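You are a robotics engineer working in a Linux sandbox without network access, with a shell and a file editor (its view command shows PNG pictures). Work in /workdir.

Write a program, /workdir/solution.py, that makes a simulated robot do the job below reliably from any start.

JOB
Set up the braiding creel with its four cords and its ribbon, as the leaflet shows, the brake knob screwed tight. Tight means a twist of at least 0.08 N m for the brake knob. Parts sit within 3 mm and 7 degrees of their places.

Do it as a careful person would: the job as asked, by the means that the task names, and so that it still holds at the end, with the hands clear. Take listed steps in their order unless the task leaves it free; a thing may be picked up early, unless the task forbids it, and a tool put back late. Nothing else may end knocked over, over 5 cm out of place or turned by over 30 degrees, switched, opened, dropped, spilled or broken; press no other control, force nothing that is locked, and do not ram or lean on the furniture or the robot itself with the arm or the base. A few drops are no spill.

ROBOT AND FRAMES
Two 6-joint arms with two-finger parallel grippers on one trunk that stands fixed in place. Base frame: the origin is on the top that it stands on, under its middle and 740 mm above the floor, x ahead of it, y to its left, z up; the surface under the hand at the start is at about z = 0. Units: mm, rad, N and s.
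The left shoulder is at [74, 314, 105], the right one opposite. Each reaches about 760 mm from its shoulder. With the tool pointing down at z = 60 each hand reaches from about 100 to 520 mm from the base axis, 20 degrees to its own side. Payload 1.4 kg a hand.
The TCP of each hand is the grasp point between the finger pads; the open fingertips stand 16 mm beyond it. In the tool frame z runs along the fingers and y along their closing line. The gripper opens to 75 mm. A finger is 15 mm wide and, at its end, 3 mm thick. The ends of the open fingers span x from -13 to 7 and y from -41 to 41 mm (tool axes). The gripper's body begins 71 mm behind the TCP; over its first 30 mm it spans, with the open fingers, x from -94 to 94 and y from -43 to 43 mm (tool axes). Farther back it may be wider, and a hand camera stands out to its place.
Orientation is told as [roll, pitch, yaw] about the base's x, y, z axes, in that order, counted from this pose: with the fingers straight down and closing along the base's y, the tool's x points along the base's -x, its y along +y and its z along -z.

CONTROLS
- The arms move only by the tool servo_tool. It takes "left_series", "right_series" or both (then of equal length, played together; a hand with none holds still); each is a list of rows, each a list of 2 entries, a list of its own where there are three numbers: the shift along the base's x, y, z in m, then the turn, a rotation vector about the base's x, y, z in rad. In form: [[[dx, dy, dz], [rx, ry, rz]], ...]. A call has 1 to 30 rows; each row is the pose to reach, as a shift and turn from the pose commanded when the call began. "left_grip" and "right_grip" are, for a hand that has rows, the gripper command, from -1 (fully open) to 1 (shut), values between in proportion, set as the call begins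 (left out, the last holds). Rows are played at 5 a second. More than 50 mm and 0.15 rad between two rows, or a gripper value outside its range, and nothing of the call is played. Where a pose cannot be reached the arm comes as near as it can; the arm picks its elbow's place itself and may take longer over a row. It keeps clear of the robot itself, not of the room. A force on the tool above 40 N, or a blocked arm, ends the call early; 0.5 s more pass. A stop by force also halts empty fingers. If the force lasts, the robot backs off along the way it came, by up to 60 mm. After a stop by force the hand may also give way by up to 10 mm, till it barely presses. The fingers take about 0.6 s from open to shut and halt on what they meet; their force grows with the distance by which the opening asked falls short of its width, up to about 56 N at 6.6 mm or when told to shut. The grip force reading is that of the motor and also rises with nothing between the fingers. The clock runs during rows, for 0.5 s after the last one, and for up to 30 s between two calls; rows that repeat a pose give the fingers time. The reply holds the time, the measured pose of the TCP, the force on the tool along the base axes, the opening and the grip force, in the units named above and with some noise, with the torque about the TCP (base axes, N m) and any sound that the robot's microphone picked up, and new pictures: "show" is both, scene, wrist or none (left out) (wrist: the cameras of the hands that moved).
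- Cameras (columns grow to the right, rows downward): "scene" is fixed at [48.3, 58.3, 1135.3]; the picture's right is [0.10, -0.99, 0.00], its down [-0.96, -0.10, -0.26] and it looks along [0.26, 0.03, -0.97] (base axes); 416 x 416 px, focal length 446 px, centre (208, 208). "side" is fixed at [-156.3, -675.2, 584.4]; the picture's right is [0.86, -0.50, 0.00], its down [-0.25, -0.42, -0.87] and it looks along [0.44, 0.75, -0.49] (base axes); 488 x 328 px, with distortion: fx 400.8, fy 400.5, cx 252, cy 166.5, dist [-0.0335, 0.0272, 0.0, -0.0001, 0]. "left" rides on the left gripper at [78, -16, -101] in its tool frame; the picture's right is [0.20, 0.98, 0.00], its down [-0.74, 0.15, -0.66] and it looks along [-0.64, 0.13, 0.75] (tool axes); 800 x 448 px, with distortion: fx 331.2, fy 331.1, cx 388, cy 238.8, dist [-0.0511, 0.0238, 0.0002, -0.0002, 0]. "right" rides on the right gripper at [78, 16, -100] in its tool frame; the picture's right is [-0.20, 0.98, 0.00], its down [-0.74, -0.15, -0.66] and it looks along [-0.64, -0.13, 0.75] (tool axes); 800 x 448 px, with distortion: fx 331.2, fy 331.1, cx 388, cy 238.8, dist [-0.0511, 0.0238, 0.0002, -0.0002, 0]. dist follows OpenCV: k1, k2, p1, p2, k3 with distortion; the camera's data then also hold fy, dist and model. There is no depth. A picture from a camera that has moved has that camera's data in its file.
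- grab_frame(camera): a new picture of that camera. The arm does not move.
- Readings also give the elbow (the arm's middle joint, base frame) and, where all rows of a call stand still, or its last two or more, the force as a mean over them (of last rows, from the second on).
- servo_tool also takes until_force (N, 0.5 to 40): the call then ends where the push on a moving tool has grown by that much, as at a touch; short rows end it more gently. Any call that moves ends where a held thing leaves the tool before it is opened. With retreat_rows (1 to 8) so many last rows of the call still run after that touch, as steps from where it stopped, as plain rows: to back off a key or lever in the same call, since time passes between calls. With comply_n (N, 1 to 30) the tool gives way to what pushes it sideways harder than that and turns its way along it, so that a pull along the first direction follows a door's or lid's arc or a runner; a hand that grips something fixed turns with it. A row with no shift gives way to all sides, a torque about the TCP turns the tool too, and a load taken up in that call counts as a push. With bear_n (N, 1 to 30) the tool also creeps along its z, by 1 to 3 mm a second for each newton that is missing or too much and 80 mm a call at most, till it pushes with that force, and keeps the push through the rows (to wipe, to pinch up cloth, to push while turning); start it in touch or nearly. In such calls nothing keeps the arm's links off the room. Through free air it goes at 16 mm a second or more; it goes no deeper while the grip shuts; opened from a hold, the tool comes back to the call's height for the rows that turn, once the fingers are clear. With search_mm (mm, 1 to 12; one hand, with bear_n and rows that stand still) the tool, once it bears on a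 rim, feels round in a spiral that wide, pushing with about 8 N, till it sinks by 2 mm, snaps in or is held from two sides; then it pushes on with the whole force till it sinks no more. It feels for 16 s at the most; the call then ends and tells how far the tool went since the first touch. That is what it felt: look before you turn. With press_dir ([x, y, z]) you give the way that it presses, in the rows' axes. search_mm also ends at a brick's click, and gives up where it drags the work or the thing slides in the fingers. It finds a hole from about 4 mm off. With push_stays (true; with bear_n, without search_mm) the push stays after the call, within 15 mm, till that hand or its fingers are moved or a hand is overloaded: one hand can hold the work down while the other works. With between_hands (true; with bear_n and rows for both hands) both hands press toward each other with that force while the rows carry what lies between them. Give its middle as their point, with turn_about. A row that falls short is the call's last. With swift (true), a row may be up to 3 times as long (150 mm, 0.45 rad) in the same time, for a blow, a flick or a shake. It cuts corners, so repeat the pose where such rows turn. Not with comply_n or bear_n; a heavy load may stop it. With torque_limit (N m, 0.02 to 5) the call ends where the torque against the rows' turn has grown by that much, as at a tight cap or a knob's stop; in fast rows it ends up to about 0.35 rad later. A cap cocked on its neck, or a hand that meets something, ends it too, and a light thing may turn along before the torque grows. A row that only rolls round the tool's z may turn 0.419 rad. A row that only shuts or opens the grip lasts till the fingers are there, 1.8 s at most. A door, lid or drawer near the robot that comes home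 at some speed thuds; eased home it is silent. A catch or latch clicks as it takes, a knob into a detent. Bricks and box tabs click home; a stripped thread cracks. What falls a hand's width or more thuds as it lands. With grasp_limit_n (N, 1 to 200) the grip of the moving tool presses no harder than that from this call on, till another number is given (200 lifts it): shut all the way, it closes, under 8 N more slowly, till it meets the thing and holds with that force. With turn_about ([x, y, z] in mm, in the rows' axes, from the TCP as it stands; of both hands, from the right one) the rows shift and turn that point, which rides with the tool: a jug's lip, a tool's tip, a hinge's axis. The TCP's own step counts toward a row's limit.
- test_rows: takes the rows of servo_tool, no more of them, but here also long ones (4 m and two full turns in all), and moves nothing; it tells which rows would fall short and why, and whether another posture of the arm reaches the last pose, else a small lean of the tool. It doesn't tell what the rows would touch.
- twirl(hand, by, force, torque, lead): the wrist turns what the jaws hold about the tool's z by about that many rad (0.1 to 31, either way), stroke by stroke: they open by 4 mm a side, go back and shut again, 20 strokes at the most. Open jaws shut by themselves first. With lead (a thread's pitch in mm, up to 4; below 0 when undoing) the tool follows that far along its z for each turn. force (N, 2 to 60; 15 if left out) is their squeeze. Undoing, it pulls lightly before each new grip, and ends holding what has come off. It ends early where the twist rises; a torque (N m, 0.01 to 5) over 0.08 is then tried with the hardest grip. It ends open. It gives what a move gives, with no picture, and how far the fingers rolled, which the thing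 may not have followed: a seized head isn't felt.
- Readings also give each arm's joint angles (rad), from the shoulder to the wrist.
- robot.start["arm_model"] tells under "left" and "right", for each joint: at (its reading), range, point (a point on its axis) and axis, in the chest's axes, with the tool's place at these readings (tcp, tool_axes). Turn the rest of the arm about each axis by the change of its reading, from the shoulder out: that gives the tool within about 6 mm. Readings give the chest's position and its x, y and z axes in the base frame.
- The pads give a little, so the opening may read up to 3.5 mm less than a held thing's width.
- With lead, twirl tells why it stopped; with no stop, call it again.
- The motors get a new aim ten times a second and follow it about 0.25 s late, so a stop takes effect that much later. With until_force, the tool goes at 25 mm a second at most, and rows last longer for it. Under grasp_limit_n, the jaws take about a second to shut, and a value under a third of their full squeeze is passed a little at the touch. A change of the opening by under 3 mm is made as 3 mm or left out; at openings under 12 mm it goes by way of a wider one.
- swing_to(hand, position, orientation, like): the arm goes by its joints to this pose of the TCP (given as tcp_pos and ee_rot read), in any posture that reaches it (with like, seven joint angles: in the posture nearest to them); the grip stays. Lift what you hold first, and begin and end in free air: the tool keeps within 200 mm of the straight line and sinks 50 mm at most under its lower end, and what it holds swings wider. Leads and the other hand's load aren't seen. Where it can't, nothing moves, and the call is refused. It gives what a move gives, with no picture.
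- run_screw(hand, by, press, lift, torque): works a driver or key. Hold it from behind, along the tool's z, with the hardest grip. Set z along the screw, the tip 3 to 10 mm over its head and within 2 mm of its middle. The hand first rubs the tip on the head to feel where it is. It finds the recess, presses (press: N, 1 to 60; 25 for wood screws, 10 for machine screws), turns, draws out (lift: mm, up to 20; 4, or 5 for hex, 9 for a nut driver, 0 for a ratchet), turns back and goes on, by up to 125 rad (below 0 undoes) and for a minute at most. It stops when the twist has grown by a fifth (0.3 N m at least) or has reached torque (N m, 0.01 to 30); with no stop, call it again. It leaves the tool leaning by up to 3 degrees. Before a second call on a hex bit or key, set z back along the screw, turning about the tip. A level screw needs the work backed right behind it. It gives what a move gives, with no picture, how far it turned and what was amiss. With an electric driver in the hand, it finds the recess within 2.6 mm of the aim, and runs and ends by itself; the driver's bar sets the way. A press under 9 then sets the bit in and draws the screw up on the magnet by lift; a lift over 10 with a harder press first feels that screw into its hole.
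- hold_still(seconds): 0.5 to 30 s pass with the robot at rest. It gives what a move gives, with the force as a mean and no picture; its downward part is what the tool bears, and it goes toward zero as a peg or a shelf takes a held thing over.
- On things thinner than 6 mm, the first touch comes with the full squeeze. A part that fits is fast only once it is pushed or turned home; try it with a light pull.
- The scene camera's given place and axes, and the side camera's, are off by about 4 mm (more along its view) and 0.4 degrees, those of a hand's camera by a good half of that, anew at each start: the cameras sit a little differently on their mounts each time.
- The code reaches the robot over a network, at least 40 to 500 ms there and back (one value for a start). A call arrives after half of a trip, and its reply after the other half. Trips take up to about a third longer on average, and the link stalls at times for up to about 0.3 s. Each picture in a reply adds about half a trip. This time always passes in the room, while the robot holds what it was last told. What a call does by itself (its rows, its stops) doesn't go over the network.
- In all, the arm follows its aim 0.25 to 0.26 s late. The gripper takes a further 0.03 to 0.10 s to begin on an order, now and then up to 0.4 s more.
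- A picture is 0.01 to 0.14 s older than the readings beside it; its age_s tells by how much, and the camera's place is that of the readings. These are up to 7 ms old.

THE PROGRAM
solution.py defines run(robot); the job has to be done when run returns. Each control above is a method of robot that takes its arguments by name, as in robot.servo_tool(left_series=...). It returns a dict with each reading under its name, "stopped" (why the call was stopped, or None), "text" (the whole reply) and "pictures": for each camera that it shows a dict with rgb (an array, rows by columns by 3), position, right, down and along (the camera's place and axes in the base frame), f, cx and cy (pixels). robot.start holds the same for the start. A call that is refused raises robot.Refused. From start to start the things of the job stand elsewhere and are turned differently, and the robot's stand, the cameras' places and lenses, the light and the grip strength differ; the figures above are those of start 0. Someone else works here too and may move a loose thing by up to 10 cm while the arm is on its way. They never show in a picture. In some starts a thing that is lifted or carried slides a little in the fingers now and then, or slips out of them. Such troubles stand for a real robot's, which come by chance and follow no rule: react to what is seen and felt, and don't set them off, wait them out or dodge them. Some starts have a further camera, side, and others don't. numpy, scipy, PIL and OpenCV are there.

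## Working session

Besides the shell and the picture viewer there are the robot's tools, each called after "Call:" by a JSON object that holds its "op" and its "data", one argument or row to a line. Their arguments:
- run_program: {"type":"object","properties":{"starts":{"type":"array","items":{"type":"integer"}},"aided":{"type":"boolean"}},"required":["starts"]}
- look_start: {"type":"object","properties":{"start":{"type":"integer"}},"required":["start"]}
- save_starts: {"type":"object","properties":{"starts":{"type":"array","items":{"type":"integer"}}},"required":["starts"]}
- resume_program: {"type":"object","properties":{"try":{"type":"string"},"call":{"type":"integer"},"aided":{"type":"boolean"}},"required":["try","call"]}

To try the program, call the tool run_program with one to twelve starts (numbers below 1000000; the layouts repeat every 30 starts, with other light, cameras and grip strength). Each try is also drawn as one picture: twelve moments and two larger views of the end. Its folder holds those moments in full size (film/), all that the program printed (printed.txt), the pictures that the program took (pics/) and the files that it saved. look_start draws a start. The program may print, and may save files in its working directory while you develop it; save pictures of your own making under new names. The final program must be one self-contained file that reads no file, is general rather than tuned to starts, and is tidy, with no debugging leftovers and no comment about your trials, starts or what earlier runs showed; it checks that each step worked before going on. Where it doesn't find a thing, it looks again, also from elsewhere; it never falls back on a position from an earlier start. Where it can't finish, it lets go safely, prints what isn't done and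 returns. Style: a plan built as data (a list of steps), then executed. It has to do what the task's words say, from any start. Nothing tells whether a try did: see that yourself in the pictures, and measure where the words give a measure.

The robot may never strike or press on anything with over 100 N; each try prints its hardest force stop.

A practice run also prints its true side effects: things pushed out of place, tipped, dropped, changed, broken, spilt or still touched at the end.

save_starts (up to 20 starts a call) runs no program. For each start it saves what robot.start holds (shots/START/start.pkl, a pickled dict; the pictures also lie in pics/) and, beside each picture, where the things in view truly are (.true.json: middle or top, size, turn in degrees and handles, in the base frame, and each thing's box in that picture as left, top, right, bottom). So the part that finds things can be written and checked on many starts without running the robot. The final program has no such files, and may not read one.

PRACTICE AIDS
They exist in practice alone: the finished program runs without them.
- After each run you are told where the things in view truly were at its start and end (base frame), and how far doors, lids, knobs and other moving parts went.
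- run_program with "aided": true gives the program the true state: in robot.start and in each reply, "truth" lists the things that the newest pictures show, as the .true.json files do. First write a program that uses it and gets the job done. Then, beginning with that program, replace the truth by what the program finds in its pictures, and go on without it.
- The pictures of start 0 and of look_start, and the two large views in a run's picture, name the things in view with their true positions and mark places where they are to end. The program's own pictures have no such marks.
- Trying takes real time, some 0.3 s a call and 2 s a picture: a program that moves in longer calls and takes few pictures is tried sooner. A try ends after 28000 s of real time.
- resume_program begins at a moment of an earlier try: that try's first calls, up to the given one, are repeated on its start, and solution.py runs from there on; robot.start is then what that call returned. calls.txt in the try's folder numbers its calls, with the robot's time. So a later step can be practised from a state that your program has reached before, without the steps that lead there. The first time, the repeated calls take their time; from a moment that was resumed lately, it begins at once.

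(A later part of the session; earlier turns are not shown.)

```bash
cd /workdir && cat src/f_arm.py src/g_bench.py
```

```text
# ---------------------------------------------------------------- arms

JOINTS = [0, 1, 3, 4, 5, 6]     # the six of the seven listed joints that move
OFFSET, FLEX, PLAY, STAND, TIP, STRAY = (slice(i, i + 6) for i in range(0, 36, 6))
STRAY_SIZE = np.repeat([0.7, 0.002], 3)
FIRST_SPREAD = np.diag(np.r_[[0.045] * 6, [0.015] * 6, [0.0015] * 6, 18, 12, 6, [0.015] * 3,
                             [2] * 3, [0.005] * 3, STRAY_SIZE] ** 2)
FRICTION = np.array([[4, 3, 12, 9, 11, 13], [0, 11, 0, 14, 8, 0]]) / 1000       # plain, and for each unit of lever
DROOP = np.array([[0, 3, -3, 0, 0, 0], [0, -5, 0, -16, -21, -25]]) / 1000


def shifted(lever):
    """Maps a twist about one point to the same twist about a point that far from it."""
    M = np.eye(6)
    M[:3, 3:] = cross(np.eye(3), lever).T
    return M


class Linkage:
    """An arm's geometry, with a Kalman filter over the ways in which its readings are off."""

    def __init__(self, start, side, stand):
        """stand is the pose of the robot's base frame."""
        model, chest = start["arm_model"][side], stand @ pose(start["chest position"])
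        self.zero, self.range = np.array(model["at"])[JOINTS], np.array(model["range"])[JOINTS]
        self.axes = unit(np.array(model["axis"])[JOINTS]) @ chest[:3, :3].T
        self.pivots = apply(chest, model["point"])[JOINTS]
        self.flange = chest @ pose(model["tcp"], Rotation.from_matrix(np.transpose(model["tool_axes"])).as_matrix())
        self.stand = stand
        self.screws = np.zeros((6, 4, 4))
        self.screws[:, :3, :3] = cross(np.eye(3), self.axes[:, None])
        self.screws[:, :3, 3] = cross(self.pivots, self.axes)
        self.errors = np.zeros(36)
        self.errors[PLAY] = -0.001
        self.spread = FIRST_SPREAD.copy()

    def chain(self, q):
        """The nominal tool pose at these joint angles, its Jacobian and the joints' places."""
        a = (q - self.zero)[:, None, None]
        frames = np.array(list(accumulate(
            np.eye(4) + np.sin(a) * self.screws + (1 - np.cos(a)) * self.screws @ self.screws, np.matmul)))
        T = frames[-1] @ self.flange
        axes = (frames[:, :3, :3] @ self.axes[..., None])[..., 0]
        pivots = (frames[:, :3, :3] @ self.pivots[..., None])[..., 0] + frames[:, :3, 3]
        return T, np.hstack([cross(axes, T[:3, 3] - pivots), axes]).T, pivots

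    def angles(self, T, q):
        """The joint angles near q for a nominal tool pose, or None."""
        scale = np.repeat([1, 200], 3)
        for _ in range(25):
            now, jacobian, _ = self.chain(q)
            miss, jacobian = gap(T, now) * scale, jacobian * scale[:, None]
            if np.abs(miss).max() < 0.01:
                return q
            step = np.linalg.solve(jacobian.T @ jacobian + 4 * np.eye(6), jacobian.T @ miss)
            q = q + step * min(1, 0.5 / np.abs(step).max())
        return None

    def heading(self, p):
        """The direction from the shoulder to a point."""
        return np.arctan2(p[1] - self.pivots[0, 1], p[0] - self.pivots[0, 0])

    def levers(self, q):
        return -self.chain(q)[1][2] / 300

    def bias(self, q, lean):
        """How far the links lie from the motors' readings, having last moved the way of lean."""
        return self.errors[OFFSET] + self.errors[FLEX] * self.levers(q) + self.errors[PLAY] * lean

    def ends(self):
        """The errors of the shoulder's place and of the tool's on the wrist."""
        shoulder = pose(self.pivots[1])
        return nudged(shoulder, self.errors[STAND]) @ inverse(shoulder), nudged(np.eye(4), self.errors[TIP])

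    def tool_at(self, q):
        """The true tool pose at these true joint angles."""
        stand, tip = self.ends()
        return nudged(stand @ self.chain(q)[0] @ tip, self.errors[STRAY])

    def solve(self, T, q=None, margin=0.04):
        """The true joint angles for a true tool pose, or None where it is out of reach."""
        stand, tip = self.ends()
        if q is None:
            swing = self.heading(T[:3, 3]) - self.heading(self.pivots[3])
            roll = (np.arctan2(-T[0, 1], T[1, 1]) - self.heading(T[:3, 3]) + np.pi) % (2 * np.pi) - np.pi
            q = np.array([self.zero[0] + swing * self.axes[0, 2], 0.4, 1.3, 1.1, np.pi / 2, roll])
        q = self.angles(inverse(stand) @ nudged(T, -self.errors[STRAY]) @ inverse(tip), q)
        return q if q is not None and self.leeway(q) > margin else None

    def posture(self, heading, shoulder, elbow, roll):
        """Joint angles with the wrist bent far down; the heading counts outward from straight ahead."""
        q = np.array([-heading, shoulder, elbow, 1.47, np.pi / 2, roll])
        return q + self.bias(q, 0) * (0, 0, 0, 1, 0, 0)

    def leeway(self, q):
        """How far the nearest joint is from its limit."""
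        read = q - self.bias(q, 0)
        return min((read - self.range[:, 0]).min(), (self.range[:, 1] - read).min())

    def sensitivity(self, q, lean, point):
        """How the errors shift and turn a point that rides with the tool."""
        T, jacobian, _ = self.chain(q)
        return shifted(point - T[:3, 3]) @ np.hstack([
            jacobian, jacobian * self.levers(q), jacobian * lean, shifted(T[:3, 3] - self.pivots[1]),
            np.kron(np.eye(2), T[:3, :3]), np.eye(6)])

    def travelled(self, distance):
        """The error that the model leaves unexplained changes along the way."""
        keep = np.ones(36)
        keep[STRAY] = np.exp(-distance / 150)
        self.errors *= keep
        self.spread *= np.outer(keep, keep)
        self.spread[STRAY, STRAY] += np.diag((1 - keep[STRAY] ** 2) * STRAY_SIZE ** 2)

    def learn(self, H, expected, twist, left):
        """Takes in that a pose of covariance expected was found off by twist, with covariance left."""
        gain = self.spread @ H.T @ np.linalg.inv(expected)
        self.errors += gain @ twist
        self.spread -= gain @ (expected - left) @ gain.T


class Arm(Linkage):
    """Moves an arm along true joint angles, leading each joint by what its friction holds back."""

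    def __init__(self, robot, side, stand):
        super().__init__(robot.start, side, stand)
        self.robot, self.side = robot, side
        self.lean = np.zeros(6)
        self.trim = np.zeros((2, 6))
        self.held, self.grasp, self.stopped = None, np.eye(4), True
        self.take(robot.start)
        self.aim = self.read
        self.mount = self.find_mount(View(robot.start["pictures"][side]))

    def find_mount(self, view):
        """The camera's pose on the hand, from where the fingers show in its picture."""
        view.T, fingers = MOUNTS[self.side], Body(finger_edges(self.width), np.eye(4))
        fit([(view, fingers)], {view: firmness(2.5, 0.004)}, blurs=(8, 5, 3, 2, 1))
        return view.T

    def take(self, reply):
        self.reply, self.width = reply, reply[self.side + "_width"]
        R = Rotation.from_euler("xyz", reply[self.side + "_ee_rot"]).as_matrix() @ TOOL_DOWN
        rough = np.array(reply[self.side + "_joint angles"])[JOINTS]
        self.read = self.angles(self.stand @ pose(reply[self.side + "_tcp_pos"], R), rough)
        return reply

    @property
    def q(self):
        return self.read + self.bias(self.read + self.bias(self.read, self.lean), self.lean)

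    @property
    def tool(self):
        return self.tool_at(self.q)

    def told(self, aim):
        """The tool pose that the robot is told for these aims of its motors."""
        return inverse(self.stand) @ self.chain(aim)[0]

    def settle_aim(self):
        """Tells the robot its present pose outright, since rows count from what it was last told."""
        aim = self.read + self.lag(self.q, np.zeros(6))
        T = self.told(aim)
        rpy = Rotation.from_matrix(T[:3, :3] @ TOOL_DOWN).as_euler("xyz")
        self.take(self.robot.swing_to(hand=self.side, position=T[:3, 3].tolist(), orientation=rpy.tolist(),
                                      like=list(self.reply[self.side + "_joint angles"])))
        self.aim, self.stopped = aim, False

    def send(self, aims, width=None, **options):
        """Plays the motors' aims as rows."""
        steps = [self.aim]
        for aim in aims:
            size = np.linalg.norm(gap(self.told(aim), self.told(steps[-1])).reshape(2, 3), axis=1)
            steps += list(np.linspace(steps[-1], aim, int(max(size / (45, 0.13))) + 2)[1:])
        poses = [self.told(aim) for aim in steps]
        if width is not None:
            options[self.side + "_grip"] = 1 - width / 37.5
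        for first in range(0, len(poses) - 1, 30):
            twists = [gap(T, poses[first]) for T in poses[first + 1:first + 31]]
            options[self.side + "_series"] = [[(t[:3] / 1000).tolist(), t[3:].tolist()] for t in twists]
            if self.take(self.robot.servo_tool(**options))["stopped"]:
                self.aim, self.stopped = self.read, True
                raise Trouble(f"the {self.side} arm was stopped: {self.reply['stopped']}")
        self.aim = steps[-1]

    def lag(self, q, push):
        """How far each motor's aim has to lead it when pushed that way (-1, 0 or 1)."""
        levers = self.levers(q)
        return (DROOP[0] + DROOP[1] * levers + push * (FRICTION[0] + FRICTION[1] * np.abs(levers))
                + (self.trim[0] * (1 - push) + self.trim[1] * (1 + push)) / 2)

    def follow(self, path, free=True, **options):
        """Goes through these joint angles; in free air it also learns the joints' lag."""
        before, aims = self.tool, []
        last, run = self.q, np.zeros(6)
        for q in path:
            step = np.where(np.abs(q - last) > 0.001, q - last, 0)
            run, last = np.where(run * step < 0, 0, run) + step, last + step
            self.lean = np.where(run, np.sign(run), self.lean)
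            aims.append(q - self.bias(q, self.lean) + self.lag(q, np.sign(run)))
        self.send(aims + aims[-1:], **options)
        surprise = self.aim - self.read - self.lag(last, np.sign(run))
        for j in np.flatnonzero(free * np.abs(run) > 0.015):
            self.trim[int(run[j] > 0), j] += 0.25 * np.clip(surprise[j], -0.008, 0.008)
        self.travelled(stride(self.tool, before))

    def line(self, goal, step, q=None):
        """Joint angles along a straight way of the tool to the goal, or None."""
        q = self.q if q is None else q
        start, path = self.tool_at(q), []
        for share in np.linspace(0, 1, int(stride(goal, start) / step) + 2)[1:]:
            q = self.solve(nudged(start, share * gap(goal, start)), q, margin=0.02)
            if q is None:
                return None
            path.append(q)
        return path

    def go(self, goal, step=30, **options):
        path = self.line(goal, step)
        if path is None:
            raise Trouble(f"the {self.side} arm cannot reach there")
        self.follow(path, **options)

    def grip(self, width, **options):
        """Opens or shuts the fingers, the arm at rest."""
        self.send([self.aim] * 5, width=width, **options)

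    def picture(self):
        """A new view of the hand's camera, posed as the filter expects it."""
        self.send([self.aim], show="wrist")
        view = View(self.reply["pictures"][self.side])
        view.T = self.tool @ self.mount
        view.riders = [(hand_shape(round(self.width)), inverse(self.mount))]
        return view
# ---------------------------------------------------------------- what is where

BLUE_SPOTS = np.array(list(product(range(-145, 150, 20), range(-490, 370, 20), [BOARD_TOP])))
CLOSE = (6, 4, 2.5, 1.5, 1, 0.7)


class Bench:
    """The fixtures, the leaflet and the parts as last seen."""

    def __init__(self, picture):
        """Finds the robot's own stand from a fixed camera's picture of the board."""
        self.fixtures, self.parts, self.blues = fixtures(), [], {}
        self.leaflet = Body(leaflet_shape(), pose((BOARD[0][1] + 15, np.mean(BOARD[1]), 0)))
        view = View(picture)
        given, options = view.T, []
        for seed in range(4):
            view.T = pose((-350, -130, 0)) @ given
            spread = np.linalg.inv(firmness((70, 70, 1), (0.001, 0.001, 0.1)))
            T = match_board(view, spread, seed) @ inverse(given)
            stand = pose(T[:3, 3] * (1, 1, 0), turn(turn_of(T[:3, :3]) * Z))
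            self.scene = stand @ given
            options.append((self.overview(picture).support(self.fixtures, self.fixtures)[0], stand, self.scene))
        _, self.stand, self.scene = max(options, key=lambda option: option[0])

    @property
    def bodies(self):
        return [*self.fixtures, self.leaflet, *self.parts]

    def loose(self, kind=None):
        return [part for part in self.parts if not part.seat and kind in (None, part.kind)]

    def balance(self, view, camera):
        """Counts the view's tints from the board's blue."""
        spots = BLUE_SPOTS[view.sees(BLUE_SPOTS, self.bodies)]
        if view.placed and len(spots) > 150:
            self.blues[camera] = np.median(sample(view.tints, view.project(spots)), axis=0)
        view.tints -= self.blues.get(camera, 0)

    def overview(self, picture):
        """The fixed camera's view, fitted to the board and the base."""
        view = View(picture)
        view.T, view.placed = self.scene, True
        fit([(view, b) for b in self.fixtures], {view: firmness((6, 6, 5), 0.007)}, self.bodies, (4, 3, 2, 1, 0.7))
        self.scene = view.T
        self.balance(view, "scene")
        return view

    def look(self, arm):
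        """Takes a picture with the hand's camera and learns from it where the hand truly is."""
        view = arm.picture()
        start, H = view.T, arm.sensitivity(arm.q, arm.lean, view.p)
        marks, options = self.fixtures + [p for p in self.parts if p.seat and p.kind is SPINDLE], []
        if arm.held:
            arm.held.T = arm.tool @ arm.grasp
        for seed, more in enumerate((0, 0, 0.002, 0.02, 0.02, 0.2, 0.2)):
            view.T, spread = start, arm.spread + more * FIRST_SPREAD
            expected = H @ spread @ H.T + np.linalg.inv(firmness(0.25, 0.0008))
            doubt = view.focal[0] * np.sqrt(np.diag(expected) @ np.repeat([200.0 ** -2, 1], 3) / 3)
            guesses = [(view, match_board(view, expected, seed))] if doubt > 8 else []
            blurs = np.geomspace(np.clip(1.5 * doubt, 2, 6) + 2 * (seed > 0), 0.7, 6)
            left = fit([(view, b) for b in marks], {view: np.linalg.inv(expected)}, self.bodies, blurs, guesses)[view]
            borne, count = view.support(marks, self.bodies)
            options.append((borne - 0.5 * count - 60 * (doubt > 8) - 30 * (more > 0), view.T, spread, expected, left))
            if borne > 0.72 * count or count < 120:
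                break
        merit, view.T, spread, expected, left = max(options, key=lambda option: option[0])
        if merit > 0:
            arm.spread, view.placed = spread, True
            arm.learn(H, expected, gap(view.T, start), left)
        else:
            view.T = start
        self.balance(view, arm.side)
        if arm.held:
            arm.held.T = view.T @ inverse(arm.mount) @ arm.grasp
        return view

    def locate(self, part, view, firm, blurs=CLOSE, guesses=()):
        """Fits a part to the view; returns the share of its edges that are borne out."""
        fit([(view, part)], {part: firm}, self.bodies, blurs, guesses)
        return view.share(part, self.bodies)

    def find_leaflet(self, views):
        options = []
        for y in np.arange(-200, 60, 25):
            leaflet = Body(self.leaflet.shape, pose((BOARD[0][1] + 28, y, 0)))
            fit([(view, leaflet) for view in views], {leaflet: firmness((15, 15, 0.5), (0.002, 0.002, 0.04))},
                self.fixtures, (12, 8, 5, 3, 1.5))
            options.append((sum(view.support([leaflet], self.fixtures)[0] for view in views), leaflet))
        self.leaflet = max(options, key=lambda option: option[0])[1]

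    def room(self, points, but=None):
        """How far the points are from what is fast and from what could be knocked over."""
        fast = self.fixtures + [p for p in self.parts if p.seat and p is not but]
        loose = [p for p in self.loose() if p is not but] + [self.leaflet]
        return min(clearance(points, fast), points[:, 2].min()), clearance(points, loose)
```

```bash
cd /workdir && cat src/h_plan.py
```

```text
# ---------------------------------------------------------------- choosing grasps and ways

HOVER = 35.0        # the hand looks at a part from this far above its grasp
CRUISE = 150.0      # an empty hand travels at least this high
TILTS = np.radians([0, 8, 16, 24, 32, 42, 52, 60, 68, 78, 90])
PEDESTAL = Shape().drum(48, 0, 170)
SPOTS = [(x, y) for x in (-125, -65, -5, 55) for y in (-115, -160, -205, 115, 175, 235)]


@dataclass(eq=False)
class Seat:
    """Where a part belongs: its foot first meets the mating piece at the height entry and ends at home."""
    kind: Kind
    at: tuple
    entry: float
    home: float

    @property
    def T(self):
        return pose((*self.at, self.home))

    def holds(self, part):
        return (part.kind is self.kind and np.abs(part.p - self.T[:3, 3]).max() < 3.5
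                and part.axis[2] > np.cos(np.radians(6)))


@dataclass
class Carry:
    """One arm takes a part and sets it at a pose; grasp is the part's pose in the tool frame."""
    arm: Arm
    part: Part
    grasp: np.ndarray
    width: float
    source: np.ndarray
    goal: np.ndarray
    cost: float
    seat: Seat = None

    @property
    def opening(self):
        return opening(self.width)


def opening(width):
    return min(width + 16, 75)


def spins(kind, T):
    """The poses that look the same as T; in the first the part's y lies level."""
    if kind is COMB:
        return [T, T @ pose(R=turn(np.pi * Z))]
    if abs(T[2, 2]) > 0.999:
        return [T @ pose(R=turn(a * Z)) for a in np.radians(np.arange(0, 360, 15))]
    angles = np.arange(0, 360, 15) if abs(T[2, 2]) > 0.8 else (0, 180, 20, -20, 160, 200)
    both = [T, flipped(kind, T)] if kind.reversible and abs(T[2, 2]) < 0.5 else [T]
    return [T @ pose(R=turn((np.arctan2(T[2, 1], T[2, 0]) + a) * Z)) for T in both for a in np.radians(angles)]


def way_up(tool):
    """The direction nearest to up in which the open fingers pass a part between them."""
    return unit(Z - tool[2, 1] * tool[:3, 1])


class Planner:
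    """Weighs the ways of carrying one part while all else stays where it is."""

    def __init__(self, bench, arms, part):
        self.bench, self.arms, self.part, self.known = bench, arms, part, {}

    def awkwardness(self, arm, tool, width, rise):
        """What speaks against this tool pose, reached from rise above it: infinite where it can't be."""
        if tool[2, 2] > -0.15 or abs(tool[2, 1]) > 0.55:
            return np.inf
        points = apply(tool, hand_points(opening(width)))
        points = np.vstack([points + h * way_up(tool) for h in (0, 0.4 * rise, rise)])
        fast, loose = self.bench.room(points, self.part)
        own = clearance(points, [Body(PEDESTAL, pose(arm.pivots[0] * (1, 1, 0)))])
        if fast < 0.5 or loose < 2 or own < 5 or (q := arm.solve(tool)) is None:
            return np.inf
        if (top := arm.solve(pose(rise * way_up(tool)) @ tool, q)) is None:
            return np.inf
        leeway = min(arm.leeway(q), arm.leeway(top))
        tips = self.bench.room(points[np.abs(points - tool[:3, 3]).max(axis=1) > 40], self.part)[0]
        short = np.maximum([(4 - fast) / 4, (14 - min(loose, tips)) / 5, (25 - own) / 15, (0.2 - leeway) / 0.1], 0)
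        return short @ short + 0.2 * q[5] ** 2 + (q[4] - np.pi / 2) ** 2 + 4 * tool[2, 1] ** 2

    def best_spin(self, arm, T, grasp, width, rise):
        """The least awkward of the poses that look the same as T, and its cost."""
        key = (arm, T.tobytes(), grasp.tobytes(), rise)
            heading, best = arm.heading(T[:3, 3]), (np.inf, None)

            def roll(spun):
                closing = spun[:3, :3] @ grasp[1, :3]
                return np.arccos(np.clip(closing[:2] @ (-np.sin(heading), np.cos(heading)), -1, 1))

            if np.linalg.norm(T[:3, 3] - arm.pivots[1]) < 660:
                for spun in sorted(spins(self.part.kind, T), key=roll):
                    if roll(spun) > 2.3 or 0.2 * roll(spun) ** 2 > best[0]:
                        break
                    best = min(best, (self.awkwardness(arm, spun @ inverse(grasp), width, rise), spun),
                               key=lambda option: option[0])
            self.known[key] = best

    def grasp(self, pinch, tilt, T):
        """The part's pose in a hand that leans by tilt from its axis, the tips clear of what it rests on at T."""
        x, z, width = pinch
        grasp = pose(PINCH) @ inverse(pose((x, 0, z), leaning(0, tilt)))
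        tool = min((spun @ inverse(grasp) for spun in spins(self.part.kind, T)), key=lambda tool: tool[2, 2])
        tips = apply(tool, hand_points(opening(width))[:12])
        for back in np.arange(0, 4.6, 0.5):
            if self.bench.room(tips - back * tool[:3, 2], self.part)[0] > 1.7:
                break
        return pose(back * Z) @ grasp

    def carry(self, source, goal, seat=None, limit=np.inf):
        """The best way to take the part from source to goal in one grasp, or None."""
        best, kind = None, self.part.kind
        rise = max(seat.entry - seat.home + 14, HOVER) if seat else HOVER
        if self.bench.room(apply(goal, kind.shape.creases[::4, :3]), self.part)[1] < (4 if seat else 28):
            return None
        for tilt, (rank, pinch), sign in product(TILTS, enumerate(kind.pinches), (1, -1)):
            cost = 2 * tilt ** 2 + 0.5 * (sign < 0) + 0.5 * rank
            if cost >= limit or (sign < 0 and tilt == 0) or (seat and kind is KNOB and tilt > 0.15):
                continue
            grasp = self.grasp(pinch, sign * tilt, source)
            for arm in self.arms:
                taking, start = self.best_spin(arm, source, grasp, pinch[2], HOVER)
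                if cost + taking < limit:
                    setting, end = self.best_spin(arm, goal, grasp, pinch[2], rise)
                    if cost + taking + setting < limit:
                        limit = cost + taking + setting
                        best = Carry(arm, self.part, grasp, pinch[2], start, end, limit, seat)
        return best

    def rests(self):
        """Poses in which the part could be put down on the way, the nearest first."""
        kind, poses = self.part.kind, []
        for spot in sorted(SPOTS, key=lambda spot: np.linalg.norm(self.part.p[:2] - spot)):
            if ground(np.array([spot]))[0] == BOARD_TOP:
                if kind is not SPINDLE or self.part.axis[2] > 0.9:
                    poses.append(pose((*spot, BOARD_TOP)))
                if self.part.axis[2] < 0.9:
                    poses += [lying(kind, np.array(spot), a) for a in np.radians(np.arange(0, 360, 30))]
        return [T for T in poses if clearance(apply(T, kind.shape.creases[::4, :3]) + 3 * Z, self.bench.fixtures) > 1]

    def relay(self, seat, limit):
        """The first of the best two carries that take the part to the seat, or None."""
        best = None
        for T in self.rests():
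            way = 1.5 + (np.linalg.norm(self.part.p - T[:3, 3]) + np.linalg.norm(T[:2, 3] - seat.at)) / 400
            second = self.carry(T, seat.T, seat, limit - way)
            first = second and self.carry(self.part.T, T, None, limit - way - second.cost)
            if first:
                best = first
                limit = best.cost = way + first.cost + second.cost
        return best

    def aside(self):
        """The best carry that puts the part down somewhere else, or None."""
        best = None
        for T in self.rests():
            if np.linalg.norm(T[:3, 3] - self.part.p) > 70:
                best = self.carry(self.part.T, T, None, best.cost - 0.3 if best else 12) or best
        return best


def plan_next(bench, arms, seats):
    """The next carry toward filling one of these seats, which take parts of one kind and are listed by preference."""
    planners = [Planner(bench, arms, part) for part in bench.loose(seats[0].kind)]
    best, limit = None, 14
    for (rank, seat), planner in product(enumerate(seats), planners):
        if carry := planner.carry(planner.part.T, seat.T, seat, limit - 2 * rank):
            best, limit = carry, carry.cost + 2 * rank
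    for planner in planners if limit > 4 else []:
        if carry := planner.relay(seats[0], min(limit - 1, 25) if best else 25):
            best, limit = carry, carry.cost + 1
    if best:
        return best
    wanted = [seats[0].T[:3, 3]] + [planner.part.middle for planner in planners]
    for part in sorted(bench.loose(), key=lambda part: min(part.distance(np.array(wanted)).clip(1))):
        if part.kind is not COMB and (carry := Planner(bench, arms, part).aside()):
            return carry
    raise Trouble(f"no way to bring a {seats[0].kind.name} to its place")


def plan_way(bench, arm, goal, width):
    """Joint angles from here to the goal's, the shoulder lifting the hand as far as need be."""
    points = hand_points(width)
    if arm.held:
        points = np.vstack([points, apply(arm.grasp, arm.held.shape.creases[::6, :3])])

    def room(q):
        fast, loose = bench.room(apply(arm.tool_at(q), points), arm.held)
        return min(fast + 4, loose)

    ends, best = [arm.q, goal], (-np.inf, None)
    spare = [min(room(q), 22) for q in ends]
    lowest = min(arm.tool_at(q)[2, 3] for q in ends) if arm.held else CRUISE
    for height in lowest + np.arange(0, 200, 25):
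        tops = [q - np.eye(6)[1] * max(height - arm.tool_at(q)[2, 3], 0) / abs(300 * arm.levers(q)[1]) for q in ends]
        path, least = [], np.inf
        for a, b, need in ((ends[0], tops[0], spare[0] - 1), (*tops, 20), (tops[1], goal, spare[1] - 1)):
            count = int(np.ceil(max(stride(arm.tool_at(a), arm.tool_at(b)) / 25, np.abs(a - b).max() / 0.1)))
            leg = list(np.linspace(a, b, count + 1)[1:])
            least = min([least] + [room(q) - need for q in leg])
            path += leg
        if least >= 0:
            return path
        best = max(best, (least, path), key=lambda option: option[0])
    if best[0] < -12:
        raise Trouble(f"the {arm.side} arm has no clear way")
    return best[1]


def plan_vantages(bench, arms, view, target, count):
    """Postures, clear above all parts, from which a hand's camera sees the target well and from different sides."""
    spots, options = target + np.array(list(product((-35, 0, 35), (-35, 0, 35), (0, 30)))), []
    reaches = ((-0.8, 2.1), (-0.4, 1.87), (-0.05, 1.65), (0.25, 1.4), (0.5, 1.07), (0.7, 0.75))
    for arm, turned_by, reach, roll in product(arms, np.linspace(-0.6, 0.6, 7), reaches, np.linspace(-1.2, 1.2, 7)):
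        q = arm.posture(np.clip(-arm.axes[0, 2] * arm.heading(target) + turned_by, -1.2, 1.5), *reach, roll)
        view.T = arm.tool_at(q) @ arm.mount
        view.riders = [(hand_shape(round(arm.width)), inverse(arm.mount))]
        points = apply(arm.tool_at(q), hand_points(round(arm.width)))
        if np.linalg.norm(view.p - target) < 480 and points[:, 2].min() > 115 and min(bench.room(points)) > 25:
            seen = view.sees(spots, bench.bodies) & view.inside(view.project(spots), 25)
            options.append((seen.mean() ** 2 / np.linalg.norm(view.p - target), unit(view.p - target), arm, q))
    chosen = []
    while options and len(chosen) < count:
        chosen.append(max(options, key=lambda o: o[0] * min([0.45] + [np.linalg.norm(o[1] - c[1]) for c in chosen])))
    return [option[2:] for option in chosen]
```

```bash
cd /workdir && cat src/i_work.py
```

```text
# ---------------------------------------------------------------- handling parts

PARKED = (1.2, -0.4, 1.8, 0)
OUTLOOKS = {
    "left": [(0, -0.8, 2.05, 0), (0.4, -0.8, 2.05, -1), (0, -0.4, 1.8, 0.5), (-0.5, -0.1, 1.55, 0),
             (0.2, -0.1, 1.55, -0.7), (0.15, 0.2, 1.3, 0)],
    "right": [(-0.4, -0.4, 1.8, 0), (-0.5, -0.8, 2.05, 0.6), (-0.8, -0.8, 2.05, 0), (-0.8, -0.1, 1.55, 0),
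              (-0.4, 0.2, 1.3, 0), (0, -0.3, 1.7, 0)]}
SQUEEZE, TWIST_SQUEEZE = 28, 22
THREAD_START, PITCH, STROKE, TIGHT = 110, 1.25, 1.7, 0.15
FEELERS = [np.zeros(3)] * 3 + [r * turn(2.4 * i * Z)[0] for i, r in enumerate(np.sqrt(np.arange(2, 18, 1.3)))]


class Worker:
    def __init__(self, robot):
        self.robot, self.bench = robot, Bench(robot.start["pictures"]["scene"])
        self.arms = [Arm(robot, side, self.bench.stand) for side in ("left", "right")]
        self.carry, self.first_grasp = None, None

    # ---- getting about

    def swing(self, arm, q, width=None):
        for other in self.arms:
            if other is not arm and other.tool[2, 3] < 400 and abs(other.q[0] + PARKED[0]) > 0.1:
                self.park(other)
        arm.follow(plan_way(self.bench, arm, q, round(max(width or 0, arm.width))) or [q], width=width)

    def park(self, arm):
        q = arm.posture(*PARKED)
        if np.abs(q - arm.q).max() > 0.1:
            arm.follow(plan_way(self.bench, arm, q, round(arm.width)))

    def travel(self, arm, T, width=None):
        q = arm.solve(T, margin=0.02)
        if q is None:
            raise Trouble(f"the {arm.side} arm cannot reach there")
        self.swing(arm, q, width)

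    def close_in(self, arm, goal, tolerance):
        """Corrects the tool's place until it is that near to the goal."""
        for _ in range(3):
            if np.linalg.norm(gap(arm.tool, goal)[:3] * (1, 1, 0.6)) > tolerance:
                arm.go(goal)

    def rise(self, arm, height):
        for share in (1, 0.7, 0.4):
            if path := arm.line(pose(share * height * way_up(arm.tool)) @ arm.tool, 8):
                return arm.follow(path, free=False)

    def wake(self):
        for arm in self.arms:
            arm.follow([arm.q - 0.15 * np.eye(6)[1]], free=False)
            arm.settle_aim()

    # ---- finding the parts

    def peer(self, target, count):
        """Close views of a place."""
        views = []
        for arm, q in plan_vantages(self.bench, self.arms, self.last_view, target, count):
            self.swing(arm, q)
            views.append(self.bench.look(arm))
        return views

    def outlook(self):
        """Views of the whole table."""
        views = []
        for arm in self.arms:
            for posture in OUTLOOKS[arm.side]:
                self.swing(arm, arm.posture(*posture), 75)
                views.append(self.bench.look(arm))
            self.park(arm)
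        self.last_view = copy(views[-1])
        views.append(self.bench.overview(self.robot.grab_frame(camera="scene")["pictures"]["scene"]))
        return [view for view in views if view.placed]

    def survey(self):
        """Finds all parts that are not in their places; a doubtful or fallen one is looked at from near."""
        bench, views = self.bench, self.outlook()
        bench.parts = [part for part in bench.parts if part.seat]
        bench.find_leaflet(views[1::2])
        search = Search(views, bench.bodies)
        for kind in KINDS:
            missing, doubts = kind.count - sum(part.kind is kind for part in bench.parts), 0
            for lead in search.leads(kind, missing + 7) if missing else []:
                credit = search.credit(lead)
                if not missing or credit < 0.28 or doubts > 3:
                    continue
                if credit < 0.56 or not lead.flat or lead.axis[2] < 0.99:
                    near = Search(self.peer(lead.middle, 3), bench.bodies)
                    leads = near.leads(kind, 5, lead.middle[:2, None] + (-50, 50)) if near.views else []
                    if not leads or near.credit(leads[0]) < 0.45:
                        doubts += 1
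                        continue
                    lead = leads[0]
                bench.parts.append(lead)
                search.explain(lead)
                missing -= 1

    # ---- taking and putting down

    def take(self, carry):
        arm, part, bench = carry.arm, carry.part, self.bench
        part.T, self.carry = carry.source, carry
        firm = RESTING if part.flat else firmness(2.5, 0.06)

        def grasping(height=0.0):
            tool = part.T @ inverse(carry.grasp)
            return pose(height * way_up(tool)) @ tool

        def sight(blurs):
            before = part.middle
            if bench.locate(part, bench.look(arm), firm, blurs) < 0.42 or np.linalg.norm(part.middle - before) > 8:
                raise Trouble(f"the {part.kind.name} is not where it was")

        self.travel(arm, grasping(HOVER), carry.opening)
        sight(CLOSE)
        self.close_in(arm, grasping(HOVER), 2.5)
        arm.go(grasping(4), step=8)
        sight(CLOSE[2:])
        arm.go(grasping())
        self.close_in(arm, grasping(), 1.2)
        arm.grip(0, grasp_limit_n=SQUEEZE)
        if abs(arm.width - carry.width + 1) > 4:
            raise Trouble(f"the fingers did not close on the {part.kind.name}")
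        view = bench.look(arm)
        bench.locate(part, view, firm if part.flat else firmness(2, 0.15), CLOSE[1:])
        arm.held, arm.grasp = part, arm.mount @ inverse(view.T) @ part.T
        self.first_grasp = arm.grasp
        self.rise(arm, 24)

    def regard(self, arm, foot=None):
        """Looks at how the part lies in the fingers, in which it may slide; foot is the height at which it touches."""
        view, part, options = self.bench.look(arm), arm.held, []
        guess, tool = part.T, view.T @ inverse(arm.mount)
        upright = self.carry.source[2, 2] > 0.999
        firms = [firmness((0.6, 0.6, 3), 0.004) if upright else firmness((1.2, 1.2, 3), 0.03), firmness(4, 0.12)]
        for doubt, firm in zip((0, 0.12), firms if foot is None else [firmness((3, 3, 0.4), 0.01)]):
            part.T = tool @ self.first_grasp if foot is None else raised(guess, foot - guess[2, 3])
            options.append((self.bench.locate(part, view, firm, guesses=[(part, guess)]) - doubt, part.T))
        share, part.T = max(options, key=lambda option: option[0])
        if share < 0.3:
            part.T = guess
        arm.grasp = inverse(tool) @ part.T
        if foot is not None:
            self.first_grasp = arm.grasp

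    @staticmethod
    def holding(arm, T, foot):
        """The tool pose that holds the part over T with its foot at that height."""
        return raised(T, foot - T[2, 3]) @ inverse(arm.grasp)

    @staticmethod
    def foot(arm):
        return (arm.tool @ arm.grasp)[2, 3]

    def let_go(self, arm):
        part = arm.held
        arm.grip(self.carry.opening)
        arm.held = None
        self.rise(arm, HOVER)
        return part, self.bench.look(arm)

    def set_down(self, arm, T):
        self.travel(arm, self.holding(arm, T, T[2, 3] + 20))
        self.regard(arm)
        arm.go(self.holding(arm, T, T[2, 3] - 2), step=4, free=False)
        arm.held.T, arm.held.flat = T, True
        part, view = self.let_go(arm)
        if self.bench.locate(part, view, RESTING) < 0.42:
            raise Trouble(f"the {part.kind.name} did not stay where it was put")

    # ---- fitting parts into their places

    def enter(self, arm, T, seat, depth):
        """Lowers the part that far into its seat; where it only lands on the rim, it is corrected and tried again."""
        self.travel(arm, self.holding(arm, T, seat.entry + 14))
        self.regard(arm)
        for attempt, feeler in enumerate(FEELERS):
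            aimed = pose(feeler) @ T
            arm.go(self.holding(arm, aimed, seat.entry + 8), step=4, free=attempt == 0)
            arm.go(self.holding(arm, aimed, seat.entry + 3), step=3)
            if attempt < 3:
                self.regard(arm)
            self.close_in(arm, self.holding(arm, aimed, seat.entry + 3), 0.8)
            arm.go(self.holding(arm, aimed, seat.entry - depth - 3), step=3, free=False)
            if self.foot(arm) < seat.entry - depth:
                return
            if attempt < 2:
                self.regard(arm, seat.entry)
            self.rise(arm, 6)
        raise Trouble(f"the {seat.kind.name} does not go in")

    def confirm(self, part, view, seat):
        """Checks by the picture that the part has come to rest in its seat."""
        for views in (lambda: [view], lambda: self.peer(seat.T[:3, 3], 2)):
            part.T, seen = raised(self.carry.goal, 0), views()
            fit([(v, part) for v in seen], {part: firmness((1, 1, 3), 0.01)}, self.bench.bodies, CLOSE)
            if max(v.share(part, self.bench.bodies) for v in seen) > 0.42 and seat.holds(part):
                part.T, part.seat = self.carry.goal, seat
                return
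        raise Trouble(f"the {part.kind.name} does not sit in its place")

    def insert(self, arm, T, seat):
        self.enter(arm, T, seat, 6)
        arm.go(self.holding(arm, T, seat.home - 1.5), step=4, free=False)
        arm.held.T = T
        self.confirm(*self.let_go(arm), seat)

    def sweep(self, arm, T, angles):
        """Turns the tool about the axis of the knob, which stands at T; returns the angle reached."""
        path, q = [], arm.q
        for angle in angles:
            q = arm.solve(T @ pose(R=turn(angle * Z)) @ inverse(arm.grasp), q)
            if q is None:
                break
            path.append(q)
        if not path:
            raise Trouble("the wrist cannot turn the knob")
        arm.follow(path, free=False)
        return angles[len(path) - 1]

    def screw(self, arm, T, seat):
        self.enter(arm, T, seat, seat.entry - THREAD_START - 1.6)
        knob, arm.held, angle, tight = arm.held, None, 0, False
        knob.T = T = raised(T, THREAD_START - seat.home)
        for stroke in range(22):
            if stroke:
                angle = self.sweep(arm, T, np.arange(angle, STROKE + 0.05, 0.1))
            arm.grip(0, grasp_limit_n=TWIST_SQUEEZE)
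            if abs(arm.width - self.carry.width + 1) > 4:
                raise Trouble("the knob has come off")
            for end in (0, -STROKE)[stroke == 0:]:
                if not tight:
                    start, angle = angle, self.sweep(arm, T, np.arange(angle, end - 0.05, -0.1))
                    T = raised(T, max(PITCH * (angle - start) / (2 * np.pi), seat.home - T[2, 3]))
                    tight = stroke > 6 and arm.reply[arm.side + "_moment"][2] > TIGHT
            arm.grip(self.carry.opening)
            knob.T = T
            if tight:
                break
            if stroke % 3 == 0:
                self.bench.look(arm)
        self.rise(arm, HOVER)
        self.confirm(knob, self.bench.look(arm), seat)
        if not tight:
            raise Trouble("the knob does not get tight")

    def fill(self, seats):
        """Fills all these seats, by way of other places where one grasp will not do."""
        for _ in range(4 * len(seats)):
            for seat, part in product(seats, self.bench.loose()):
                if seat.holds(part) and part.kind is not KNOB:
                    part.seat = seat
            empty = [seat for seat in seats if all(part.seat is not seat for part in self.bench.parts)]
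            if not empty:
                return
            if not self.bench.loose(seats[0].kind):
                raise Trouble(f"no {seats[0].kind.name} is to be seen")
            carry = plan_next(self.bench, self.arms, empty)
            self.take(carry)
            if not carry.seat:
                self.set_down(carry.arm, carry.goal)
            elif carry.part.kind is KNOB:
                self.screw(carry.arm, carry.goal, carry.seat)
            else:
                self.insert(carry.arm, carry.goal, carry.seat)
        raise Trouble("the parts do not get to their places")

    def free_hands(self):
        """After any trouble: puts back what is still held, opens the fingers and goes clear."""
        for arm in self.arms:
            if arm.stopped:
                arm.settle_aim()
            if arm.held and arm.width > 3:
                self.rise(arm, 20)
                self.set_down(arm, self.carry.source)
            if self.carry and arm is self.carry.arm and arm.tool[2, 3] < CRUISE - 10:
                arm.held = None
                arm.grip(max(self.carry.opening, arm.width))
                self.rise(arm, 50)
            arm.held = None
            self.park(arm)


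# ---------------------------------------------------------------- the job

ATTEMPTS = 6
PLAN = [
    ("the ribbon bobbin on the post", [Seat(RIBBON, POST, 113, 73)]),
    ("the brake disc on the post", [Seat(DISC, POST, 113, 91)]),
    ("the brake knob screwed tight", [Seat(KNOB, POST, 113, 102.3)]),
    ("the four spindles in their holes", [Seat(SPINDLE, at, PLATE_TOP, 17) for at in HOLES]),
    ("the four cord bobbins on the spindles", [Seat(BOBBIN, at, 101, 43) for at in HOLES]),
    ("the comb in its slot", [Seat(COMB, SLOT, RAIL_TOP, 33)]),
]


def run(robot):
    worker = Worker(robot)
    worker.wake()
    fresh = False
    for number, (name, seats) in enumerate(PLAN):
        for _ in range(ATTEMPTS + len(seats)):
            try:
                if not fresh:
                    worker.free_hands()
                    worker.survey()
                fresh = True
                worker.fill(seats)
                break
            except (Trouble, robot.Refused) as trouble:
                print(f"{name}: {trouble}")
                fresh = False
        else:
            print("Not done:", "; ".join(name for name, _ in PLAN[number:]))
            break
    else:
        print("The creel is set up.")
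    worker.free_hands()
```

```bash
cd /workdir && cat xc.py devtail.py build.sh last.sh t35.py dev.py show.py; ls runs | tail -30
```

```text
HT={'spindle':84,'comb':54,'cord bobbin':50,'ribbon bobbin':18,'brake disc':11,'brake knob':21}
TK={'creel spindle':SPINDLE,'guide comb':COMB,'cord bobbin':BOBBIN,'ribbon bobbin':RIBBON,'brake disc':DISC,'brake knob':KNOB}
K3=np.repeat([1,1e3],3)
def truth_parts(robot,T=None):
    t=[t for t in robot.start['truth'] if t['name']=='creel base'][0]; S=inverse(pose([*t['centre'][:2],0],turn(np.radians(t['yaw'])*Z))); out=[]
    for t in T or robot.start['truth']:
        if t['name'] in TK:
            k=TK[t['name']]; p=Part(k,S@pose(t['centre'],turn(np.radians(t['yaw'])*Z))@pose(-HT[k.name]/2*Z)); p.t=t; out.append(p)
    return out
def instrument(robot):
    n=lambda:'#%d'%(len(robot.log)-1)
    def tr(part):
        if not robot.truth: return ''
        c=[p for p in truth_parts(robot,robot.truth) if p.kind is part.kind]
        if not c: return ''
        p=min(c,key=lambda p:np.linalg.norm(p.middle-part.middle)); return 'err %s tilt %s yaw %s z %s'%((apply(part.T,HT[part.kind.name]/2*Z)-apply(p.T,HT[p.kind.name]/2*Z)).round(1),p.t['tilt'],p.t['yaw'],p.t['foot_top_z'])
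    l0=Bench.look
    def look(s,arm):
        v=l0(s,arm); d=v.dbg; P(' look',arm.side[0],n(),'d%.1f'%d[0],(d[1]*K3).round(1),' '.join('%.2f/%d'%x for x in d[2] if x[1]),('held %.0f/%d '%tuple(v.support([arm.held],s.bodies))+str(arm.held.p.round(1))+tr(arm.held)) if arm.held else ''); return v
    Bench.look=look
    c0=Bench.locate
    def locate(s,part,*a,**k):
        T=part.T; r=c0(s,part,*a,**k); P('  locate',part.kind.name,'%.2f/%d'%r,(gap(part.T,T)*K3).round(1),part.p.round(1),tr(part)); return r
    Bench.locate=locate
    def state(arm,t):
        r=arm.reply; h=arm.side; P('    ',n(),t,'F',r[h+'_contact_force'],'M',r[h+'_moment'],'w',r[h+'_width'],r[h+'_finger_force'],'' if not arm.held else (arm.tool@arm.grasp)[:3,3].round(1))
    g0=Arm.go
    def go(s,T,*a,**k):
        g0(s,T,*a,**k); state(s,'miss %s'%(gap(s.tool,T)*K3).round(1))
    Arm.go=go
    r0=Arm.grip
    def grip(s,*a,**k): r0(s,*a,**k); state(s,'grip')
    Arm.grip=grip
    return state
def begin(robot):
    global state
    state=instrument(robot); w=Worker(robot); w.bench.parts=truth_parts(robot)
    for arm in w.arms:
        w.wake(arm)
        for v in OUTLOOKS[arm.side][:3]: w.swing(arm,*v); w.bench.look(arm)
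        w.park(arm)
    return w
def showc(c):
    f=lambda T:np.degrees(c.arm.solve(T@inverse(c.grasp))[5]).round()
    return '%s t%d r%d/%d c%.1f'%(c.arm.side[0],np.degrees(np.arctan2(-c.grasp[0,2],-c.grasp[2,2])).round(),f(c.source),f(c.goal),c.cost)
def carry(w,part,goal,rise,arms=None):
    t=[p for p in truth_parts(w.arms[0].robot,w.arms[0].robot.truth) if p.kind is part.kind]; t=min(t,key=lambda p:np.linalg.norm(p.p-part.p))
    if np.linalg.norm(t.p-part.p)>12: P('MOVED'); part.T=t.T
    c=plan_carry(w.bench,arms or w.arms,part,part.T,goal,rise); P('=====',part.kind.name,showc(c))
    for a in w.arms:
        if a is not c.arm: w.park(a)
    w.take(part,c); return c


import pickle, traceback, time as _time
np.set_printoptions(precision=3, suppress=True, linewidth=200)
_LOG = open('dev.txt', 'w') if 'OFFLINE' not in globals() else None
def P(*a):
    if _LOG is None: print(*a)
    else: print(*a, file=_LOG, flush=True)
def _slim(r):
    if not isinstance(r, dict): return r
    r = dict(r)
    if 'pictures' in r: r['pictures'] = {k: {a: b for a, b in p.items() if a != 'rgb'} for k, p in r['pictures'].items()}
    return r
class Proxy:
    def __init__(s, robot):
        s.r = robot; s.start = robot.start; s.Refused = robot.Refused; s.log = [('start', {}, _slim(robot.start))]; s.truth = robot.start.get('truth')
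    def __getattr__(s, name):
        def call(**kw):
            try: rep = getattr(s.r, name)(**kw)
            except s.Refused as e:
                s.log.append((name, kw, str(e))); P('REFUSED', name, e); raise
            s.log.append((name, kw, _slim(rep)))
            if rep.get('truth'): s.truth = rep['truth']
            extra = [l for l in rep.get('text', '').split('\n') if not l.startswith(('left_', 'right_', 'chest', 'time', 'left joints', 'right joints'))]
            if name != 'grab_frame' and (extra or rep.get('stopped')): P('  #%d %s:' % (len(s.log) - 1, name), ' | '.join(extra)[:400], rep.get('stopped'))
            return rep
        return call
_run = globals().get('run')
def run(robot):
    px = Proxy(robot); t = _time.process_time()
    try: (globals().get('main') or _run)(px)
    except Exception:
        P(traceback.format_exc()); print(traceback.format_exc()[-600:])
    finally:
        P('cpu %.0f s, %d calls' % (_time.process_time() - t, len(px.log) - 1))
        if _LOG is not None: pickle.dump(px.log, open('log.pkl', 'wb'))
#!/bin/bash
# build.sh            -> final program;  build.sh dev [extra.py ...] -> with logging tail
cd /workdir
if [ -z "$1" ]; then cat src/*.py > solution.py; else shift; cat src/*.py "$@" devtail.py > solution.py; fi
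python -c "compile(open('solution.py').read(),'s','exec')" && wc -l solution.py
#!/bin/bash
cat $(ls -d /workdir/runs/${1}*|tail -1)/dev.txt | sed 's/np.float64//g; s/  */ /g'
from dev import *
import replay,time,sys
def showc(c):
    f=lambda T:np.degrees(c.arm.solve(T@inverse(c.grasp))[5]).round()
    return '%s%s t%d p%d r%d/%d c%.1f%s'%(c.part.kind.name.split()[-1][:2],c.arm.side[0].upper(),np.degrees(np.arctan2(-c.grasp[0,2],-c.grasp[2,2])).round(),c.width,f(c.source),f(c.goal),c.cost,'' if c.seat else '>%s'%c.goal[:2,3].round().astype(int))
for run in RUNS[int(sys.argv[1]):int(sys.argv[2])]:
    R=replay.Replay(run); w=Worker(R); B=w.bench; P=true_parts(run); found=[Part(KN[n],T) for n,T in pickle.load(open(f'v/found_{run}.pkl','rb'))]
    for p in P:
        if p.t['tilt']>5:
            c=[f for f in found if f.kind is p.kind and np.linalg.norm(f.middle-p.c)<8]
            az=np.arctan2(c[0].axis[1],c[0].axis[0]) if c else (0 if p.t['tilt']>90 or p.kind is BOBBIN else -np.pi/2)
            p.T=pose(p.c,turn(az*Z)@turn(np.radians(p.t['tilt'])*Y))@pose(-p.shape.middle); p.flat=False
    B.parts=P; B.leaflet.T=pose((179,-60,0)); s=run[9:]; t=time.time()
    try:
      for name,seats in PLAN:
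        for _ in range(12):
            empty=[x for x in seats if all(p.seat is not x for p in P)]
            if not empty: break
            t1=time.time(); c=plan_next(B,w.arms,empty); s+=' | '+showc(c)+(' (%.0fs)'%(time.time()-t1) if time.time()-t1>5 else ''); c.part.T,c.part.seat=c.goal,c.seat
    except Trouble as e: s+=' !!! '+str(e)
    print(s,'%.0fs'%(time.time()-t),flush=True)
import glob,pickle,json,os
for _f in sorted(glob.glob('/workdir/src/*.py')): exec(compile(open(_f).read(),_f,'exec'))
np.set_printoptions(precision=3,suppress=True,linewidth=170)
from montage import mont
from xlib import rot_of,Kin,J
from tr import truth
def loadlog(run): return pickle.load(open(f'/workdir/runs/{run}/log.pkl','rb'))
def draw(view,bodies,others=(),k=1,box=None,rgb=None,gamma=1.0):
    im=np.clip(view.rgb if rgb is None else rgb,0,255); im=(255*(im/255)**gamma).astype(np.uint8)[...,::-1]
    x0,y0,x1,y1=[int(v) for v in box] if box is not None else (0,0,*view.size)
    x0=max(x0,0);y0=max(y0,0)
    im=cv2.resize(np.ascontiguousarray(im[y0:y1,x0:x1]),None,fx=k,fy=k,interpolation=cv2.INTER_CUBIC)
    for i,b in enumerate(bodies):
        _,uv,_=view.outline(b,others)
        for u in (uv-[x0,y0]+.5)*k-.5: cv2.circle(im,tuple((u*16).round().astype(int)),12 if k>1.5 else 6,[(0,255,0),(255,0,255),(0,255,255),(255,255,0)][i%4],-1,cv2.LINE_AA,4)
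    return im
KN={k.name:k for k in list(globals().values()) if isinstance(k,Kind)}
def looks(*runs):
    out=[]
    for run in runs:
        for d in pickle.load(open(f'/workdir/v/looks_{run}.pkl','rb')):
            rgb=cv2.imread(d['file'])[...,::-1]; v=View({**d['pic'],'rgb':rgb}); v.raw=rgb; v.T=d['T']; v.d=d
            v.riders=[(hand_shape(round(d['width'])),inverse(d['mount']))]
            v.parts=[]
            for name,T,t,held in d['parts']:
                p=Part(KN[name],T); p.t=t; p.held=held; v.parts.append(p)
            yield v
HT={'spindle':84,'comb':54,'cord bobbin':50,'ribbon bobbin':18,'brake disc':11,'brake knob':21}
TK={'creel spindle':SPINDLE,'guide comb':COMB,'cord bobbin':BOBBIN,'ribbon bobbin':RIBBON,'brake disc':DISC,'brake knob':KNOB}
RUNS=[r for r in sorted(os.listdir('/workdir/runs')) if r.startswith('023')]
def true_parts(run):
    L=loadlog(run); T={}
    for l in L:
        for t in (l[2].get('truth') or []) if isinstance(l[2],dict) else []: T[t['name'],tuple(t['centre'])]=t
    t=[t for t in T.values() if t['name']=='creel base'][0]; S=inverse(pose([*t['centre'][:2],0],turn(np.radians(t['yaw'])*Z))); out=[]
    for t in T.values():
        if t['name'] in TK:
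            k=TK[t['name']]; p=Part(k,S@pose(t['centre'],turn(np.radians(t['yaw'])*Z))@pose(-HT[k.name]/2*Z)); p.t=t; p.c=apply(S,t['centre']); out.append(p)
    return out
# usage: show.py RUN n1,n2,... [k] [cols] : replays a run and draws those looks with the model's edges
import sys,io,contextlib
from replay import *
run=sys.argv[1]; want=[int(a) for a in sys.argv[2].split(',')]; k=float(sys.argv[3]) if len(sys.argv)>3 else 1; cols=int(sys.argv[4]) if len(sys.argv)>4 else 2
G=load([rundir(run)+'/solution.py']); keepraw(G); ims=[]; B=G['Bench']; l0=B.look
def look(s,arm,*a,**kw):
    v=l0(s,arm,*a,**kw)
    if v.n in want:
        w,h=v.size/k; box=None if k<=1 else (388-w/2,250-h/2,388+w/2,250+h/2)
        ims.append(draw(v,s.bodies,s.bodies,k,box,label=v.n)[::-1,::-1].copy())
    return v
B.look=look
with contextlib.redirect_stdout(io.StringIO()): play(G,run,max(want)+1)
mont(ims,'v/a.png',cols)
007_start11
007_start12
008_start0
009_start12
010_start12
011_start12
012_start12
013_start12
014_start0
015_start0
016_start0
017_start0
018_start0
019_start0
020_start0
020_start12
021_start0
021_start12
022_start33
022_start34
023_start37
023_start39
023_start43
023_start44
023_start45
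023_start47
023_start50
023_start52
023_start54
023_start63
```

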